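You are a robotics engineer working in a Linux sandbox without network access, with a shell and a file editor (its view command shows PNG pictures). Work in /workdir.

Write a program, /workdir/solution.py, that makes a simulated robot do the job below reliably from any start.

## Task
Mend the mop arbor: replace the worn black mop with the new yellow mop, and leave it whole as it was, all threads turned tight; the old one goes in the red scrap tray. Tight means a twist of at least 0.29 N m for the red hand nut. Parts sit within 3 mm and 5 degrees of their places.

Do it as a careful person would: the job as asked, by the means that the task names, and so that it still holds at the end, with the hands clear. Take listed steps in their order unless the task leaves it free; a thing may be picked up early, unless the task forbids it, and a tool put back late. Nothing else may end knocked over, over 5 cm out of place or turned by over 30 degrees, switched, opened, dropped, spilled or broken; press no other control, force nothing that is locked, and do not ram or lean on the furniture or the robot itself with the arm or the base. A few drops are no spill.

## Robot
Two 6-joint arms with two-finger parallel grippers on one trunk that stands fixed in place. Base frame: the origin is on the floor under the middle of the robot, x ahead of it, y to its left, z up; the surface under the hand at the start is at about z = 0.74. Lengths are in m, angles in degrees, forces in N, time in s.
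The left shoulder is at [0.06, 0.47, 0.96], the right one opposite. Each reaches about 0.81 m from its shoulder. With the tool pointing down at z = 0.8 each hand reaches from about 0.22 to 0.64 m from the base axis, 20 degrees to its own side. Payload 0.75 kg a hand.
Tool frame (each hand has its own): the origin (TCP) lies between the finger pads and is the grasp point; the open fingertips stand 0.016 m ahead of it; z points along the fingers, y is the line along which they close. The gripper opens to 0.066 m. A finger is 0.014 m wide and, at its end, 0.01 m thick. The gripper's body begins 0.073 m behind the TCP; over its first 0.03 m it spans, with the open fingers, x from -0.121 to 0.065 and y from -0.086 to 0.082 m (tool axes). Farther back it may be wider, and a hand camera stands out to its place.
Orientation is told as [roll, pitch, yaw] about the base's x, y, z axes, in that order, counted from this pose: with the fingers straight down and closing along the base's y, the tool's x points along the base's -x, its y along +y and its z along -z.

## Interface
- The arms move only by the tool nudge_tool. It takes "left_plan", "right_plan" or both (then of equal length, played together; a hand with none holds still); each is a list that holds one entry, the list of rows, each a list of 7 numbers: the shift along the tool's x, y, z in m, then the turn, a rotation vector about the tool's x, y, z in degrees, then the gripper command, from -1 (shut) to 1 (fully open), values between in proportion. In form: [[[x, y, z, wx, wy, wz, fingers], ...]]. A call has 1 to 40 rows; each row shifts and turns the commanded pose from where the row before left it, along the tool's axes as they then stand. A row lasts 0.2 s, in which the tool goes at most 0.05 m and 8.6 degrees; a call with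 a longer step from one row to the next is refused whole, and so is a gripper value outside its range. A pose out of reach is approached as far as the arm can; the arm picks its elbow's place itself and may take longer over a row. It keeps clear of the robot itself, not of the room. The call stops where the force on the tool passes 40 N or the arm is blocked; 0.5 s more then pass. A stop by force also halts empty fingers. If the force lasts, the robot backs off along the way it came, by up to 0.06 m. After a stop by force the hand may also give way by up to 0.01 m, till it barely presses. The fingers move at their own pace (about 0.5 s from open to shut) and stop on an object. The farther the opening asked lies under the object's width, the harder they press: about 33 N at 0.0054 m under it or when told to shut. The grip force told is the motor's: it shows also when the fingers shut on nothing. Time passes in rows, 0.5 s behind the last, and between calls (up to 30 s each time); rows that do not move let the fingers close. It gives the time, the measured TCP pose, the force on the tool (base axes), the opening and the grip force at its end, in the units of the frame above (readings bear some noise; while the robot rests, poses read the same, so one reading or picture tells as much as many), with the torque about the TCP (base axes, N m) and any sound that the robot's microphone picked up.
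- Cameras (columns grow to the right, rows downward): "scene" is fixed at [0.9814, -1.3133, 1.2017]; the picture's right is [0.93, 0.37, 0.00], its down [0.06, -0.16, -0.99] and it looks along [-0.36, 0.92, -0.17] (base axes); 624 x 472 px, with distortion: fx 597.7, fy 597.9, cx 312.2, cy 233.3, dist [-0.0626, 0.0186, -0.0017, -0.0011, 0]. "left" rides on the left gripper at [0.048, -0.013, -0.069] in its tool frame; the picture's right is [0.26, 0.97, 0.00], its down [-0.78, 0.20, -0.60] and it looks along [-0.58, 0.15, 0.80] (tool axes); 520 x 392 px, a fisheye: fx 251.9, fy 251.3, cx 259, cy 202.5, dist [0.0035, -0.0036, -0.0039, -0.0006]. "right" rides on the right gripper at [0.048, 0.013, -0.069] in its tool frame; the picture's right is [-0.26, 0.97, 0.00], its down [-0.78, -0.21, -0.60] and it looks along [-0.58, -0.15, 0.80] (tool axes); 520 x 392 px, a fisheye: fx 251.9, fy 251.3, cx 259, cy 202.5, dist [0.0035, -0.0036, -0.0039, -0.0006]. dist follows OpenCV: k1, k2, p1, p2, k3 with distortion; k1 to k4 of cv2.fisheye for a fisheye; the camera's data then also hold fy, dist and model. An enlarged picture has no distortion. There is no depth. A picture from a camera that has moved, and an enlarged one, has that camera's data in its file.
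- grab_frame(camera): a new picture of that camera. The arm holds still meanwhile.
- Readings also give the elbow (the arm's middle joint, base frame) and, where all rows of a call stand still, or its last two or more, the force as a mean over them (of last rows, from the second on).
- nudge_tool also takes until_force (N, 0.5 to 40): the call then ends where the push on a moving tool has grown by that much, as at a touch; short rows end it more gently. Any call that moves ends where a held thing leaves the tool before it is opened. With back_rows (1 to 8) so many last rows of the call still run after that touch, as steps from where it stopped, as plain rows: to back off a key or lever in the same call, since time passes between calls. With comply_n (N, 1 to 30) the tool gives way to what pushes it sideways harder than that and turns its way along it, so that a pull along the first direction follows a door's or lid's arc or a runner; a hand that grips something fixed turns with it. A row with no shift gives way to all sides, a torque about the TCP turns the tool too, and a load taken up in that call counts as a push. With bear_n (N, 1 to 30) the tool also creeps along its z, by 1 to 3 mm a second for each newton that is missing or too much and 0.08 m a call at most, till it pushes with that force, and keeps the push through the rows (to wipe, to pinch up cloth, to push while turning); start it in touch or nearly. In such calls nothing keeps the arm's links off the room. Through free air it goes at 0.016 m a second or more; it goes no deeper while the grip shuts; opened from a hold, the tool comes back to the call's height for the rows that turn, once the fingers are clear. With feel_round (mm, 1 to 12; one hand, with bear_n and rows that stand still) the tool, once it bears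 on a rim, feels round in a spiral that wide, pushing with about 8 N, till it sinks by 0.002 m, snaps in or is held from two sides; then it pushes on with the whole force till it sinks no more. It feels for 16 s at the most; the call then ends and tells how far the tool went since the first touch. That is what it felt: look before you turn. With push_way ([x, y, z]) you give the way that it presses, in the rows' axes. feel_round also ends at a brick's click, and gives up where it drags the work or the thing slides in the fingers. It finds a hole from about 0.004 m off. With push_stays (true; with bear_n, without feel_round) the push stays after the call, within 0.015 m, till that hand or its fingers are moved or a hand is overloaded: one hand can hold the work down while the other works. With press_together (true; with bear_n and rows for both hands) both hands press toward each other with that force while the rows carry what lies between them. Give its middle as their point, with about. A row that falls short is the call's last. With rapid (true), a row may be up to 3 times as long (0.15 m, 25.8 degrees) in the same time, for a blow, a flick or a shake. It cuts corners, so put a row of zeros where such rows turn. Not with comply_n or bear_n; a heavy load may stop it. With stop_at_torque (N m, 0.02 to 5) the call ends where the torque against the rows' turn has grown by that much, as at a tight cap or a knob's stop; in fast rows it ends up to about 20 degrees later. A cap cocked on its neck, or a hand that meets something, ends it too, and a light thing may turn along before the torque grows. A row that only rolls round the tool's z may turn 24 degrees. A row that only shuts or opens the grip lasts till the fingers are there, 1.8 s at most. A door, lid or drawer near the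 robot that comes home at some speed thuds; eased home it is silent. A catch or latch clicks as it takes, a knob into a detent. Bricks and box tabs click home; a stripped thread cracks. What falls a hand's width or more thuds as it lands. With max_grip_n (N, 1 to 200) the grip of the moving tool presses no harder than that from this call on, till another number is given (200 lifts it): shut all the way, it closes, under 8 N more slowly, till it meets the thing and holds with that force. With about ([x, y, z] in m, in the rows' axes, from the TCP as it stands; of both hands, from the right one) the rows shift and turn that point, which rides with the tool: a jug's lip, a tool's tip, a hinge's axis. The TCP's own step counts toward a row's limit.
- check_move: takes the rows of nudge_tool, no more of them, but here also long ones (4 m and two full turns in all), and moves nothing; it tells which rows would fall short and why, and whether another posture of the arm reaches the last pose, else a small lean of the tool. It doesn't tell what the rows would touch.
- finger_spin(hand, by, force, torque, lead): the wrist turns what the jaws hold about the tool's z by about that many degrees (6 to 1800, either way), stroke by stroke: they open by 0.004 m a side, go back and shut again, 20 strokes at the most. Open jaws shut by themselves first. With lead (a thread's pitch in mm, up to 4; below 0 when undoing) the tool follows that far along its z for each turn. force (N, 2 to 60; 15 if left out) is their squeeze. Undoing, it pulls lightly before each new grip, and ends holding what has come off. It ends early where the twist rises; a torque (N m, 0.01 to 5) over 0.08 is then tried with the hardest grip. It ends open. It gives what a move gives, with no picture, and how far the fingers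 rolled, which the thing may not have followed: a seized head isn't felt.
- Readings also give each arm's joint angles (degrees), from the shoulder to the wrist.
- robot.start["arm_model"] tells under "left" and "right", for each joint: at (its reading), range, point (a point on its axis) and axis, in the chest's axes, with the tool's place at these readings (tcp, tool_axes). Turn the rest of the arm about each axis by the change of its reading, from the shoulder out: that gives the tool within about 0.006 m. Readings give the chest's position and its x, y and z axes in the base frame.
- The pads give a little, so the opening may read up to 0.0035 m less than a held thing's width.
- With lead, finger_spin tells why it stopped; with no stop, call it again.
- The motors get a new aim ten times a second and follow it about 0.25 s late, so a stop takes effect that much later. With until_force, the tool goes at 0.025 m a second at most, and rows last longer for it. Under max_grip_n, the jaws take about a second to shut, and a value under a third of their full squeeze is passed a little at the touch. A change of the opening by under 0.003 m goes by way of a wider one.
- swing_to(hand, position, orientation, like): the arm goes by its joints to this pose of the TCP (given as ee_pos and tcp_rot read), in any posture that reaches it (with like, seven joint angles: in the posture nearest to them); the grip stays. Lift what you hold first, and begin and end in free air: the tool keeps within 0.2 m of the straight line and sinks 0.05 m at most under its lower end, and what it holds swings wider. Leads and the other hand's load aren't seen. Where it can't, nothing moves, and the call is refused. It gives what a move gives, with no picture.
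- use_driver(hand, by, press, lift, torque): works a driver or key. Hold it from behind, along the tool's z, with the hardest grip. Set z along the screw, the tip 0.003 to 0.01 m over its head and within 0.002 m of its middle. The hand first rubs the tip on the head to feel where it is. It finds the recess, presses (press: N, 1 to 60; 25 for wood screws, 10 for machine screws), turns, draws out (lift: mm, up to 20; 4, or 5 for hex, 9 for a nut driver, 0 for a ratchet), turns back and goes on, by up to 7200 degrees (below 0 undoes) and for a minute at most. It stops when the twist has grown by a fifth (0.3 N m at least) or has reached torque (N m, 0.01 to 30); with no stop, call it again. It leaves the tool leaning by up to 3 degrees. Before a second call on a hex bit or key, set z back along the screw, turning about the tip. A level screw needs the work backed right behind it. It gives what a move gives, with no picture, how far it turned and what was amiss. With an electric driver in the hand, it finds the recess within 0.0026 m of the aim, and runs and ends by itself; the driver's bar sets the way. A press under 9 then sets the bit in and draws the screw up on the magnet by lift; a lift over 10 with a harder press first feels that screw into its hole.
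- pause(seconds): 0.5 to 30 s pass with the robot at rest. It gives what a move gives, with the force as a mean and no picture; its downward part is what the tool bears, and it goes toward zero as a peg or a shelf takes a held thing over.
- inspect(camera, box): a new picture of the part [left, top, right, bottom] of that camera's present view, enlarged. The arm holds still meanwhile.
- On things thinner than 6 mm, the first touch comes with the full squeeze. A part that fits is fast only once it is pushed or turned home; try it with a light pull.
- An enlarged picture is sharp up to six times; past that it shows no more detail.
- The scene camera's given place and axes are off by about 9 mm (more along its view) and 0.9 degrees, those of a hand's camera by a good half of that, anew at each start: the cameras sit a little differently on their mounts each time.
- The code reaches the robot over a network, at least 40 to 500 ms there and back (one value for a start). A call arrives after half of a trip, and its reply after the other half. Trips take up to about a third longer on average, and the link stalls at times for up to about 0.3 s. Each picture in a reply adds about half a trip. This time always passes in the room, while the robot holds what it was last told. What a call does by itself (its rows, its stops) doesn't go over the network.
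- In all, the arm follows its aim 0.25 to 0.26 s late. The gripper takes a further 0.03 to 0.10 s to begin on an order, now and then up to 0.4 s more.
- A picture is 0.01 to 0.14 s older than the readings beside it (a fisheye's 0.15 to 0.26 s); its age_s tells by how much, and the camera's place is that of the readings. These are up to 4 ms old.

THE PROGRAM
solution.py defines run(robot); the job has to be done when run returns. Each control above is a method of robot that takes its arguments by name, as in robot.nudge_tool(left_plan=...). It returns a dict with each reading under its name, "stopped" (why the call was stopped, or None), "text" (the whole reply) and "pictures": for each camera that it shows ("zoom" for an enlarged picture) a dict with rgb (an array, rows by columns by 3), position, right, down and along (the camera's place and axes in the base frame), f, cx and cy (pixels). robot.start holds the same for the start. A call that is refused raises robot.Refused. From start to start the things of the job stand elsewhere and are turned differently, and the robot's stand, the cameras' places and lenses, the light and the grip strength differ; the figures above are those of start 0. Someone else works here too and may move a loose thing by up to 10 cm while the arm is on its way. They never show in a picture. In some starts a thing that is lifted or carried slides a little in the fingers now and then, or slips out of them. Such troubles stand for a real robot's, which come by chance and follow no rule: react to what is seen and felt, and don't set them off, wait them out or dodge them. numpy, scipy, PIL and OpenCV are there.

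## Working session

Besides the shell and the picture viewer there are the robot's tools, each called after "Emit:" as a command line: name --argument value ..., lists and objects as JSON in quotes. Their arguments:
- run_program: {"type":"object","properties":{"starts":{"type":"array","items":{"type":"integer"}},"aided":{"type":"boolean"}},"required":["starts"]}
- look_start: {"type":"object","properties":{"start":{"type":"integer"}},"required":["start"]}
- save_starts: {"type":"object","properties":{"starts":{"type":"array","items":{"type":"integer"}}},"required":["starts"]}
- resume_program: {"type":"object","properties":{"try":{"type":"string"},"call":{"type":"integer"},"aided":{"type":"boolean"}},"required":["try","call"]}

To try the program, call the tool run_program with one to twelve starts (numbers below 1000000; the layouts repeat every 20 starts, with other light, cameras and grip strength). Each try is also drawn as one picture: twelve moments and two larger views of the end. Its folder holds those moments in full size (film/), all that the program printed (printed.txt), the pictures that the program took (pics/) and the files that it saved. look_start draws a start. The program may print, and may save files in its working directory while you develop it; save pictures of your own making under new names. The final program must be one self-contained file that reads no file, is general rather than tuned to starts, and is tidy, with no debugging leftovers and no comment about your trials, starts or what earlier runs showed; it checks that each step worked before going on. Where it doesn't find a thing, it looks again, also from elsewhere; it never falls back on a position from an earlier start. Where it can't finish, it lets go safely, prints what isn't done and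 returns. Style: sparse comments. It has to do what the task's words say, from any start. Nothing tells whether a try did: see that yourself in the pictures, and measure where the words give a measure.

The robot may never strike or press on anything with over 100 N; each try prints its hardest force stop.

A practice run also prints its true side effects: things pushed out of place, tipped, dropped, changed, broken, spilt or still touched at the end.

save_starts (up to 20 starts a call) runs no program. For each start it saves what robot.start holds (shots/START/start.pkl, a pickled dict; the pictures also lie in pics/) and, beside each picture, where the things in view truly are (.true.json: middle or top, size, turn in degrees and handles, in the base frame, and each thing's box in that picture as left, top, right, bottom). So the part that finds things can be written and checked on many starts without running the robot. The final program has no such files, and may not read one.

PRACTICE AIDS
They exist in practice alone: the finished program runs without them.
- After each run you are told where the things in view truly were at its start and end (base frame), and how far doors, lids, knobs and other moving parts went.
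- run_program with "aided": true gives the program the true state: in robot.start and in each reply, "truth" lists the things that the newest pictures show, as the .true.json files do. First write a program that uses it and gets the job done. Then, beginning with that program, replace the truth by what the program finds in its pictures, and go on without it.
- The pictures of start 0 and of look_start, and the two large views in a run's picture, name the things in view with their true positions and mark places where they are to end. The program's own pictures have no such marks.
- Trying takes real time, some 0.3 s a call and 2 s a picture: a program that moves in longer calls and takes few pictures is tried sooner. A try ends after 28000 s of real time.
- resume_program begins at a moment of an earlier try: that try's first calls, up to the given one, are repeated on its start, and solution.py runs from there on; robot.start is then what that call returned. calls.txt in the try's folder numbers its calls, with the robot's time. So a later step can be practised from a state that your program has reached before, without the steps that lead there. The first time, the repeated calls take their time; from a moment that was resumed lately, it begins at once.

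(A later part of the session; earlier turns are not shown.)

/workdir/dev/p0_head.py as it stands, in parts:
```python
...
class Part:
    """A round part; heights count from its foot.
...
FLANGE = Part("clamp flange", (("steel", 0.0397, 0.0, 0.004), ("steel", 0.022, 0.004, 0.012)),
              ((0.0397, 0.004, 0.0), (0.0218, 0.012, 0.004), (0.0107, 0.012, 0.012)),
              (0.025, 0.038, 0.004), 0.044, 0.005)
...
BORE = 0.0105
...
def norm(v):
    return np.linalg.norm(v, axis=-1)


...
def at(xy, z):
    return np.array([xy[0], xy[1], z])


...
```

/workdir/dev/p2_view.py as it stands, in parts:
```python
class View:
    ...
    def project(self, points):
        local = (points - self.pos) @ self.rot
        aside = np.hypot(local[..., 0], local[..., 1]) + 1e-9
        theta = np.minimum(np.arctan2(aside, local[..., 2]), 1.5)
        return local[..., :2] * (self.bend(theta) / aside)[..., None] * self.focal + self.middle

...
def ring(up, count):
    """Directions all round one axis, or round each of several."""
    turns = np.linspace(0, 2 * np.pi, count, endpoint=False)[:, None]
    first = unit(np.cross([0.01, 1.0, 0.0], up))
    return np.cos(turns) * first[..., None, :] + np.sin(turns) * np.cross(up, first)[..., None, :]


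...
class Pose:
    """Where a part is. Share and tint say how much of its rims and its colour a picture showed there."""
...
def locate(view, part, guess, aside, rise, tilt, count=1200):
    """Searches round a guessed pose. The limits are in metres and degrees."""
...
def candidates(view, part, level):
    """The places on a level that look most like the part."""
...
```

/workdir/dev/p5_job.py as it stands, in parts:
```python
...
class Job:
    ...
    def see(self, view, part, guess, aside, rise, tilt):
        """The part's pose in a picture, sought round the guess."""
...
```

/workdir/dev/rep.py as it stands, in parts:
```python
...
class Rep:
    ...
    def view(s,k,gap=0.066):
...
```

View /workdir/runs/030_start28/film.png

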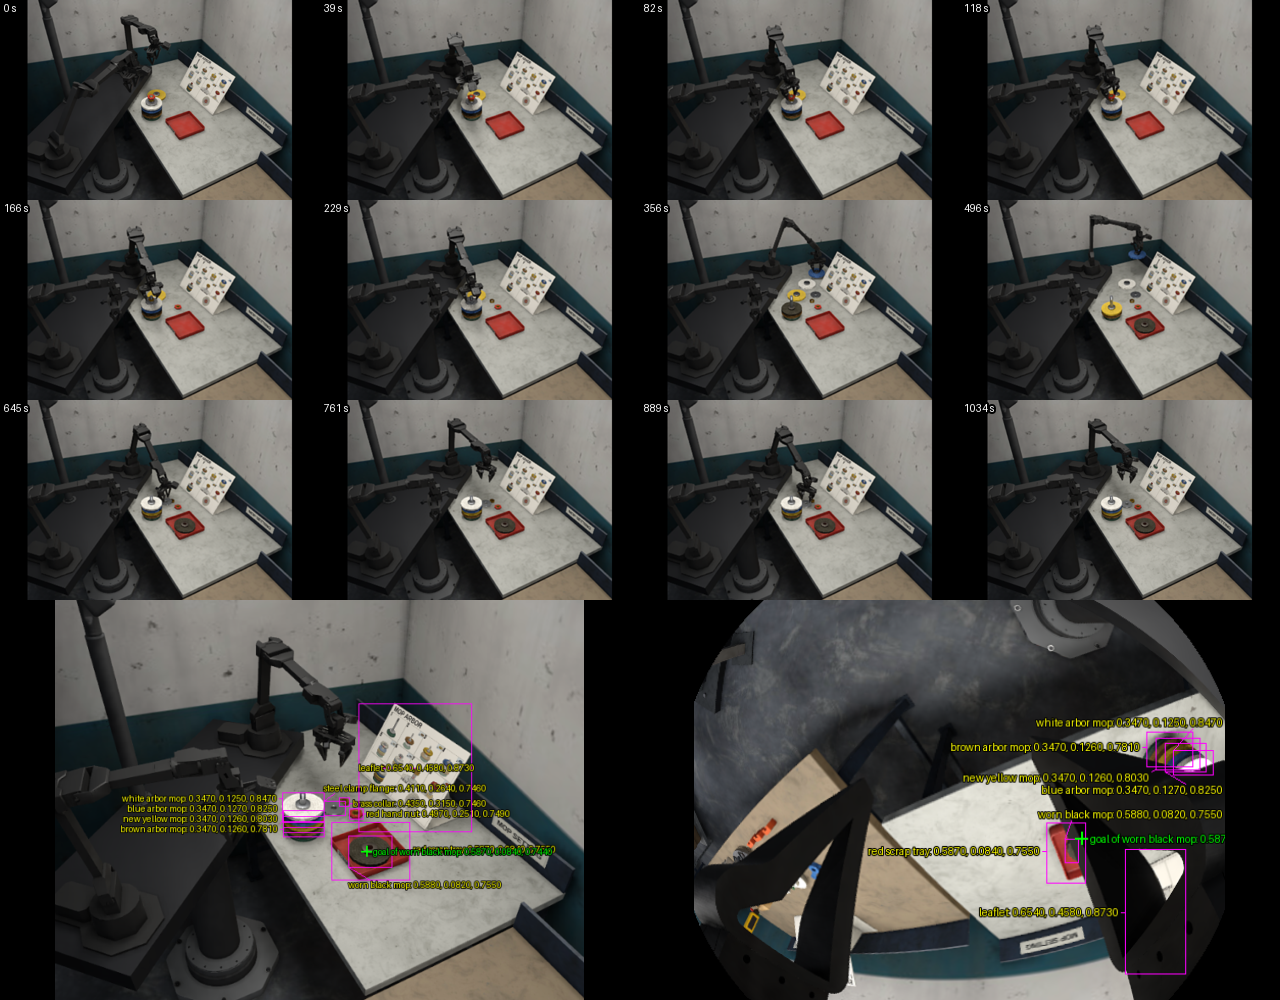

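```bash
cd /workdir/dev; cat > r6.py <<'E'
from rep import *
def underside(part):
    top, width = part.height, part.radius - BORE
    solids = tuple((colour, radius, top - high, top - low) for colour, radius, low, high in part.solids)
    return Part(part.name, solids, ((part.radius, top, solids[0][2]), (part.rims[-1][0], top, top)), (*part.band[:2], top), width + 0.001, top - 0.008)
U=underside(FLANGE)
def both(r,v,guess):
    o=[]
    for p in (FLANGE,U):
        a=r.job.see(v,p,guess,0.01,0.006,6); b=r.job.see(v,p,guess,0.02,0.015,25)
        o.append('| %.2f z%5.1f t%2.0f; %.2f z%5.1f t%2.0f tint %.2f'%(a.share,(a.foot[2]-r.job.bench.table)*1000,a.tilt,b.share,(b.foot[2]-r.job.bench.table)*1000,b.tilt,b.tint))
    return ' '.join(o)
r=Rep('030_start28'); b=r.job.bench
for k in (501,506,511,519,526,559,564,577,580,592,594,598,603,732,737,741,743):
    v=r.view(k); g=max(candidates(v,FLANGE,b.table),key=lambda g:-norm(g.foot[:2]-[0.42,0.28]))
    print(k,v.tool_pos.round(3),g.foot,both(r,v,g),flush=True)
for st in (26,27,29,31,32,33,34,35):
    r=Rep(f'030_start{st}'); b=r.job.bench
    for k in r.names[12:]:
        v=r.view(k)
        if abs(v.tool_pos[2]-b.table-0.071)<0.005 and r.arm.rot[2,2]<-0.9:
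            g=Pose(at(v.tool_pos,b.table),Z); p=r.job.see(v,FLANGE,g,0.01,0.006,6)
            if p.good and abs(p.foot[2]-b.table)<0.006: print(st,k,both(r,v,g),flush=True)
E
OMP_NUM_THREADS=1 python3 r6.py; grep -h "see.*clamp flange.*0\.7[345][0-9]*\] tilt" ../runs/0{20,21,24,25,27,31}*/out.txt | grep -E "true tilt [0-3]$" | sed -E 's/.*share ([0-9.]+).*/\1/' | sort | tr '\n' ' '
```

```text
501 [0.383 0.224 1.   ] [0.402  0.302  0.7359] | 0.56 z  8.6 t 7; 0.56 z  8.9 t 7 tint 0.51 | 0.80 z  2.9 t 2; 0.78 z  2.0 t22 tint 0.51
506 [0.403 0.302 0.815] [0.432  0.29   0.7359] | 0.30 z  2.7 t10; 0.38 z  5.0 t29 tint 0.89 | 0.30 z -1.0 t 1; 0.57 z  5.3 t18 tint 0.89
511 [0.402 0.298 0.815] [0.402  0.302  0.7359] | 0.40 z  0.5 t13; 0.43 z  0.5 t14 tint 1.00 | 0.72 z  1.8 t 4; 0.74 z  1.8 t 4 tint 1.00
519 [0.402 0.3   0.815] [0.418  0.276  0.7359] | 0.27 z  5.9 t13; 0.48 z 12.8 t 7 tint 0.86 | 0.36 z  2.7 t 9; 0.53 z  2.2 t 3 tint 0.86
526 [0.402 0.299 0.768] [0.416  0.274  0.7359] | 0.22 z -4.6 t 3; 0.40 z  9.4 t10 tint 1.00 | 0.27 z  2.0 t 1; 0.55 z  5.4 t 4 tint 1.00
559 [0.398 0.287 0.812] [0.4    0.282  0.7359] | 0.55 z  5.1 t 9; 0.51 z  5.5 t10 tint 1.00 | 0.60 z -1.7 t 6; 0.60 z -1.8 t 5 tint 1.00
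564 [0.401 0.282 0.812] [0.4    0.282  0.7359] | 0.39 z  4.4 t 9; 0.43 z  2.5 t12 tint 0.99 | 0.64 z -2.7 t 4; 0.64 z -2.6 t 4 tint 0.99
577 [0.398 0.283 0.809] [0.406  0.28   0.7359] | 0.45 z  3.6 t10; 0.47 z  2.4 t11 tint 0.99 | 0.69 z -2.0 t 3; 0.69 z -2.1 t 3 tint 0.98
580 [0.406 0.281 0.81 ] [0.406  0.28   0.7359] | 0.45 z  2.0 t11; 0.49 z  1.0 t12 tint 1.00 | 0.66 z -2.3 t 3; 0.66 z -2.3 t 3 tint 1.00
592 [0.407 0.28  0.808] [0.406  0.28   0.7359] | 0.44 z  5.9 t 8; 0.45 z  2.8 t10 tint 1.00 | 0.56 z -2.3 t 4; 0.56 z -2.4 t 4 tint 1.00
594 [0.407 0.28  0.808] [0.406  0.28   0.7359] | 0.44 z  3.1 t10; 0.44 z  3.1 t10 tint 0.98 | 0.57 z -2.4 t 4; 0.57 z -2.5 t 4 tint 1.00
598 [0.406 0.279 1.   ] [0.404  0.28   0.7359] | 0.57 z  6.8 t 1; 0.57 z  7.4 t 1 tint 0.85 | 0.65 z  0.1 t 2; 0.72 z  1.4 t 6 tint 0.87
603 [0.405 0.279 0.813] [0.406  0.28   0.7359] | 0.46 z  1.3 t11; 0.46 z  1.9 t11 tint 0.99 | 0.60 z -2.5 t 4; 0.61 z -2.6 t 4 tint 1.00
732 [0.409 0.277 0.812] [0.41   0.278  0.7359] | 0.42 z  3.9 t 9; 0.41 z  1.8 t10 tint 1.00 | 0.56 z -2.7 t 4; 0.56 z -2.8 t 4 tint 1.00
737 [0.411 0.277 1.002] [0.412  0.278  0.7359] | 0.59 z  7.4 t 1; 0.60 z  8.2 t 4 tint 1.00 | 0.71 z -0.2 t 1; 0.76 z  0.1 t 7 tint 1.00
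741 [0.411 0.279 0.814] [0.412  0.276  0.7359] | 0.45 z  2.0 t12; 0.47 z  1.6 t12 tint 0.97 | 0.59 z -2.6 t 4; 0.59 z -2.6 t 4 tint 0.97
743 [0.411 0.279 0.814] [0.412  0.276  0.7359] | 0.42 z  1.7 t12; 0.44 z  1.4 t12 tint 1.00 | 0.58 z -2.6 t 4; 0.57 z -2.7 t 4 tint 1.00
26 224 | 0.80 z  0.5 t 1; 0.80 z  0.5 t 1 tint 1.00 | 0.56 z -4.1 t 5; 0.56 z -2.7 t 6 tint 1.00
26 491 | 0.79 z  0.4 t 0; 0.79 z  0.4 t 0 tint 0.97 | 0.74 z -0.5 t 6; 0.65 z -0.6 t 9 tint 0.96
27 202 | 0.78 z -0.5 t 0; 0.77 z -0.5 t 0 tint 1.00 | 0.73 z -1.6 t 5; 0.72 z -1.6 t 5 tint 0.96
27 458 | 0.80 z -0.2 t 0; 0.78 z -0.2 t 0 tint 1.00 | 0.59 z -2.9 t 7; 0.60 z -2.9 t 7 tint 1.00
29 307 | 0.88 z -3.6 t 1; 0.88 z -3.5 t 1 tint 1.00 | 0.68 z -2.9 t10; 0.72 z -2.6 t10 tint 0.94
29 559 | 0.85 z -3.5 t 1; 0.86 z -3.5 t 1 tint 1.00 | 0.76 z -2.8 t 9; 0.82 z -3.0 t10 tint 0.95
31 200 | 0.75 z -2.4 t 0; 0.76 z -2.5 t 0 tint 1.00 | 0.68 z -3.6 t 6; 0.68 z -3.8 t 7 tint 0.95
31 473 | 0.74 z -2.6 t 0; 0.75 z -2.6 t 0 tint 0.88 | 0.55 z -8.3 t 6; 0.52 z -8.2 t 6 tint 0.88
32 225 | 0.80 z -1.2 t 1; 0.81 z -1.3 t 1 tint 1.00 | 0.65 z -2.2 t 9; 0.65 z -2.1 t 9 tint 1.00
32 483 | 0.79 z -1.3 t 1; 0.81 z -1.3 t 1 tint 0.99 | 0.68 z -1.1 t 9; 0.69 z -0.9 t 9 tint 0.98
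33 207 | 0.75 z -0.9 t 0; 0.75 z -0.9 t 0 tint 0.83 | 0.77 z -0.4 t 8; 0.75 z  0.2 t 9 tint 0.78
33 460 | 0.74 z -0.8 t 0; 0.75 z -0.8 t 0 tint 0.83 | 0.71 z -1.5 t 4; 0.70 z -1.7 t 4 tint 0.82
34 200 | 0.70 z -1.2 t 1; 0.71 z -1.3 t 1 tint 0.81 | 0.59 z -7.9 t 5; 0.56 z -3.9 t 7 tint 0.81
34 463 | 0.76 z -1.4 t 0; 0.76 z -1.4 t 0 tint 0.81 | 0.63 z -1.8 t 8; 0.70 z -0.3 t 9 tint 0.84
35 199 | 0.90 z -2.1 t 0; 0.91 z -2.1 t 0 tint 0.99 | 0.74 z -1.7 t 9; 0.74 z -1.7 t 9 tint 0.94
35 465 | 0.89 z -2.0 t 1; 0.89 z -2.0 t 1 tint 0.99 | 0.75 z -1.7 t10; 0.77 z -1.5 t 9 tint 0.91
0.12 0.34 0.48 0.51 0.57 0.59 0.59 0.64 0.69 0.72 0.72 0.73 0.73 0.73 0.73 0.74 0.74 0.74 0.75 0.75 0.75 0.75 0.76 0.76 0.77 0.77 0.78 0.78 0.79 0.79 0.79 0.80 0.80 0.80 0.80 0.81 0.81 0.81 0.81 0.81 0.81 0.81 0.82 0.82 0.82 0.82 0.82 0.82 0.82 0.83 0.83 0.83 0.83 0.84 0.84 0.85 0.85 0.85 0.85 0.86 0.86 0.86 0.86 0.86 0.86 0.86 0.86 0.86 0.86 0.86 0.86 0.87 0.87 0.87 0.88 0.88 0.89 0.89 0.89 0.89 0.90 0.91 0.92 0.92 0.94 0.96 
```

```bash
cd /workdir/dev; cat > r7.py <<'E'
from rep import *
r=Rep('030_start28'); b=r.job.bench; out=[]
O=Part('o',(('steel',0.0397,0,0.012),),((0.0397,0.012,0.008),),(0.02,0.038,0.012),0,0)
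for k in (564,577,743,570,749,762):
    v=r.view(k); g=max(candidates(v,FLANGE,b.table),key=lambda g:-norm(g.foot[:2]-[0.41,0.28]))
    p=locate(v,O,g,0.01,0.006,0.5); print(k,p.foot,b.table,p.share)
    c=v.project(p.foot+0.012*Z); x,y=c.astype(int); W=50 if k in(564,577,743) else 50
    im=cv2.resize(v.rgb[y-W:y+W,x-W:x+W],None,fx=5,fy=5,interpolation=cv2.INTER_CUBIC)
    for rad,z,col in ((0.0107,0.012,(0,255,0)),(0.0125,0.012,(255,0,0)),(0.0107,0.0,(0,0,255))):
        for u in v.project(p.foot+z*Z+rad*ring(Z,24)): cv2.circle(im,tuple(((u-[x-W,y-W]+0.5)*5).astype(int).tolist()),1,col,-1)
    out.append(im)
cv2.imwrite('/tmp/a.png',np.vstack([np.hstack(out[:3]),np.hstack(out[3:])])[...,::-1])
E
OMP_NUM_THREADS=1 python3 r7.py
```

```text
564 [0.3993 0.2829 0.735 ] 0.7359398887954421 0.8472222222222222
577 [0.4043 0.2804 0.735 ] 0.7359398887954421 0.927536231884058
743 [0.4105 0.2784 0.7349] 0.7359398887954421 0.875
570 [0.4045 0.2804 0.7354] 0.7359398887954421 0.9090909090909091
749 [0.4106 0.2783 0.735 ] 0.7359398887954421 0.9107142857142857
762 [0.4133 0.277  0.7353] 0.7359398887954421 0.9272727272727272
```

View /tmp/a.png

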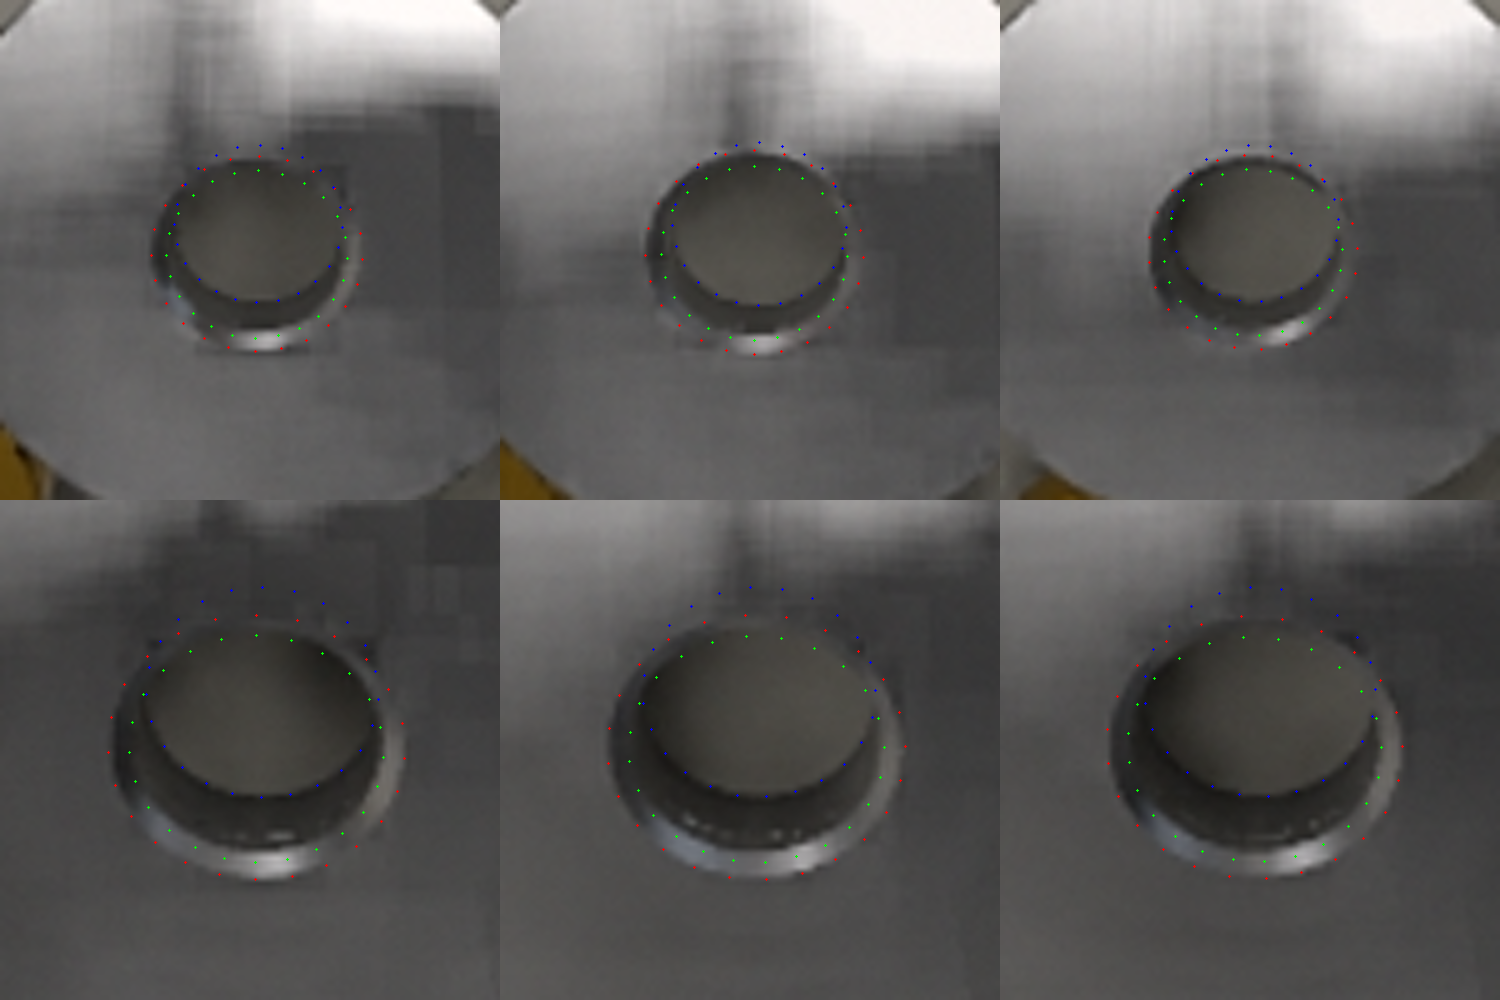

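```bash
cd /workdir/dev; sed -i 's/(part.rims\[-1\]\[0\], top, top)/(0.0125, top, top)/' r6.py; sed -i 's/for k in (501,.*):/for k in (501,506,511,519,526,559,564,570,577,580,592,594,598,603,732,737,741,743,749):/' r6.py; OMP_NUM_THREADS=1 python3 r6.py | cut -c1-4,20- | sed -E 's/^([0-9]+ )[^|]*/\1/'
```

```text
501 | 0.56 z  8.6 t 7; 0.56 z  8.9 t 7 tint 0.51 | 0.94 z  0.7 t 2; 0.92 z  0.7 t 2 tint 0.51
506 | 0.30 z  2.7 t10; 0.38 z  5.0 t29 tint 0.89 | 0.28 z -0.0 t 6; 0.42 z -3.0 t12 tint 0.89
511 | 0.40 z  0.5 t13; 0.43 z  0.5 t14 tint 1.00 | 0.66 z  1.5 t 4; 0.62 z  1.8 t 4 tint 1.00
519 | 0.27 z  5.9 t13; 0.48 z 12.8 t 7 tint 0.86 | 0.32 z -1.9 t 5; 0.88 z  1.3 t 3 tint 0.86
526 | 0.22 z -4.6 t 3; 0.40 z  9.4 t10 tint 1.00 | 0.33 z -1.2 t 9; 0.53 z  5.6 t 6 tint 1.00
559 | 0.55 z  5.1 t 9; 0.51 z  5.5 t10 tint 1.00 | 0.89 z -0.8 t 1; 0.90 z -0.9 t 1 tint 1.00
564 | 0.39 z  4.4 t 9; 0.43 z  2.5 t12 tint 0.99 | 0.83 z -0.8 t 1; 0.83 z -0.8 t 1 tint 0.99
570 | 0.37 z  2.7 t 9; 0.45 z  5.6 t 7 tint 1.00 | 0.81 z -0.7 t 0; 0.84 z -0.8 t 0 tint 1.00
577 | 0.45 z  3.6 t10; 0.47 z  2.4 t11 tint 0.99 | 0.91 z -0.9 t 1; 0.91 z -0.9 t 1 tint 1.00
580 | 0.45 z  2.0 t11; 0.49 z  1.0 t12 tint 1.00 | 0.85 z -0.7 t 2; 0.85 z -0.7 t 2 tint 1.00
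592 | 0.44 z  5.9 t 8; 0.45 z  2.8 t10 tint 1.00 | 0.87 z -1.1 t 1; 0.87 z -1.1 t 1 tint 1.00
594 | 0.44 z  3.1 t10; 0.44 z  3.1 t10 tint 0.98 | 0.90 z -1.1 t 1; 0.90 z -1.1 t 1 tint 1.00
598 | 0.57 z  6.8 t 1; 0.57 z  7.4 t 1 tint 0.85 | 1.00 z -2.1 t 3; 1.00 z -1.3 t 6 tint 0.87
603 | 0.46 z  1.3 t11; 0.46 z  1.9 t11 tint 0.99 | 0.81 z -0.9 t 1; 0.82 z -0.9 t 1 tint 1.00
732 | 0.42 z  3.9 t 9; 0.41 z  1.8 t10 tint 1.00 | 0.90 z -1.3 t 1; 0.90 z -1.2 t 1 tint 1.00
737 | 0.59 z  7.4 t 1; 0.60 z  8.2 t 4 tint 1.00 | 0.99 z -1.7 t 2; 1.00 z -1.3 t 4 tint 1.00
741 | 0.45 z  2.0 t12; 0.47 z  1.6 t12 tint 0.97 | 0.79 z -1.0 t 1; 0.81 z -1.1 t 1 tint 0.99
743 | 0.42 z  1.7 t12; 0.44 z  1.4 t12 tint 1.00 | 0.85 z -1.0 t 1; 0.85 z -1.0 t 1 tint 1.00
749 | 0.39 z  1.8 t 9; 0.39 z  1.9 t 9 tint 1.00 | 0.90 z -1.3 t 0; 0.91 z -1.3 t 0 tint 1.00
26 | 0.60 z -5.6 t 4; 0.56 z -5.5 t 3 tint 1.00
26 | 0.51 z -5.7 t 5; 0.51 z -5.6 t 5 tint 0.97
27 | 0.60 z -7.6 t 2; 0.61 z -7.8 t 1 tint 1.00
27 | 0.60 z -7.7 t 1; 0.60 z -7.8 t 1 tint 1.00
29 | 0.47 z-10.0 t 3; 0.56 z-11.0 t 2 tint 1.00
29 | 0.53 z-10.8 t 2; 0.50 z-10.4 t 2 tint 1.00
31 | 0.65 z -9.8 t 1; 0.64 z -9.8 t 1 tint 1.00
31 | 0.60 z -9.7 t 2; 0.60 z -9.7 t 2 tint 0.88
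32 | 0.53 z -7.1 t 4; 0.58 z -7.0 t 4 tint 1.00
32 | 0.51 z -7.6 t 4; 0.52 z -7.5 t 4 tint 1.00
33 | 0.59 z -7.3 t 2; 0.60 z -7.4 t 2 tint 0.83
33 | 0.60 z -7.7 t 1; 0.62 z -7.7 t 1 tint 0.83
34 | 0.65 z -8.4 t 2; 0.64 z -8.4 t 2 tint 0.81
34 | 0.58 z -8.2 t 2; 0.58 z -8.2 t 2 tint 0.81
35 | 0.59 z -9.8 t 1; 0.58 z -9.8 t 1 tint 0.99
35 | 0.54 z -9.7 t 1; 0.50 z-10.7 t 8 tint 0.99
```

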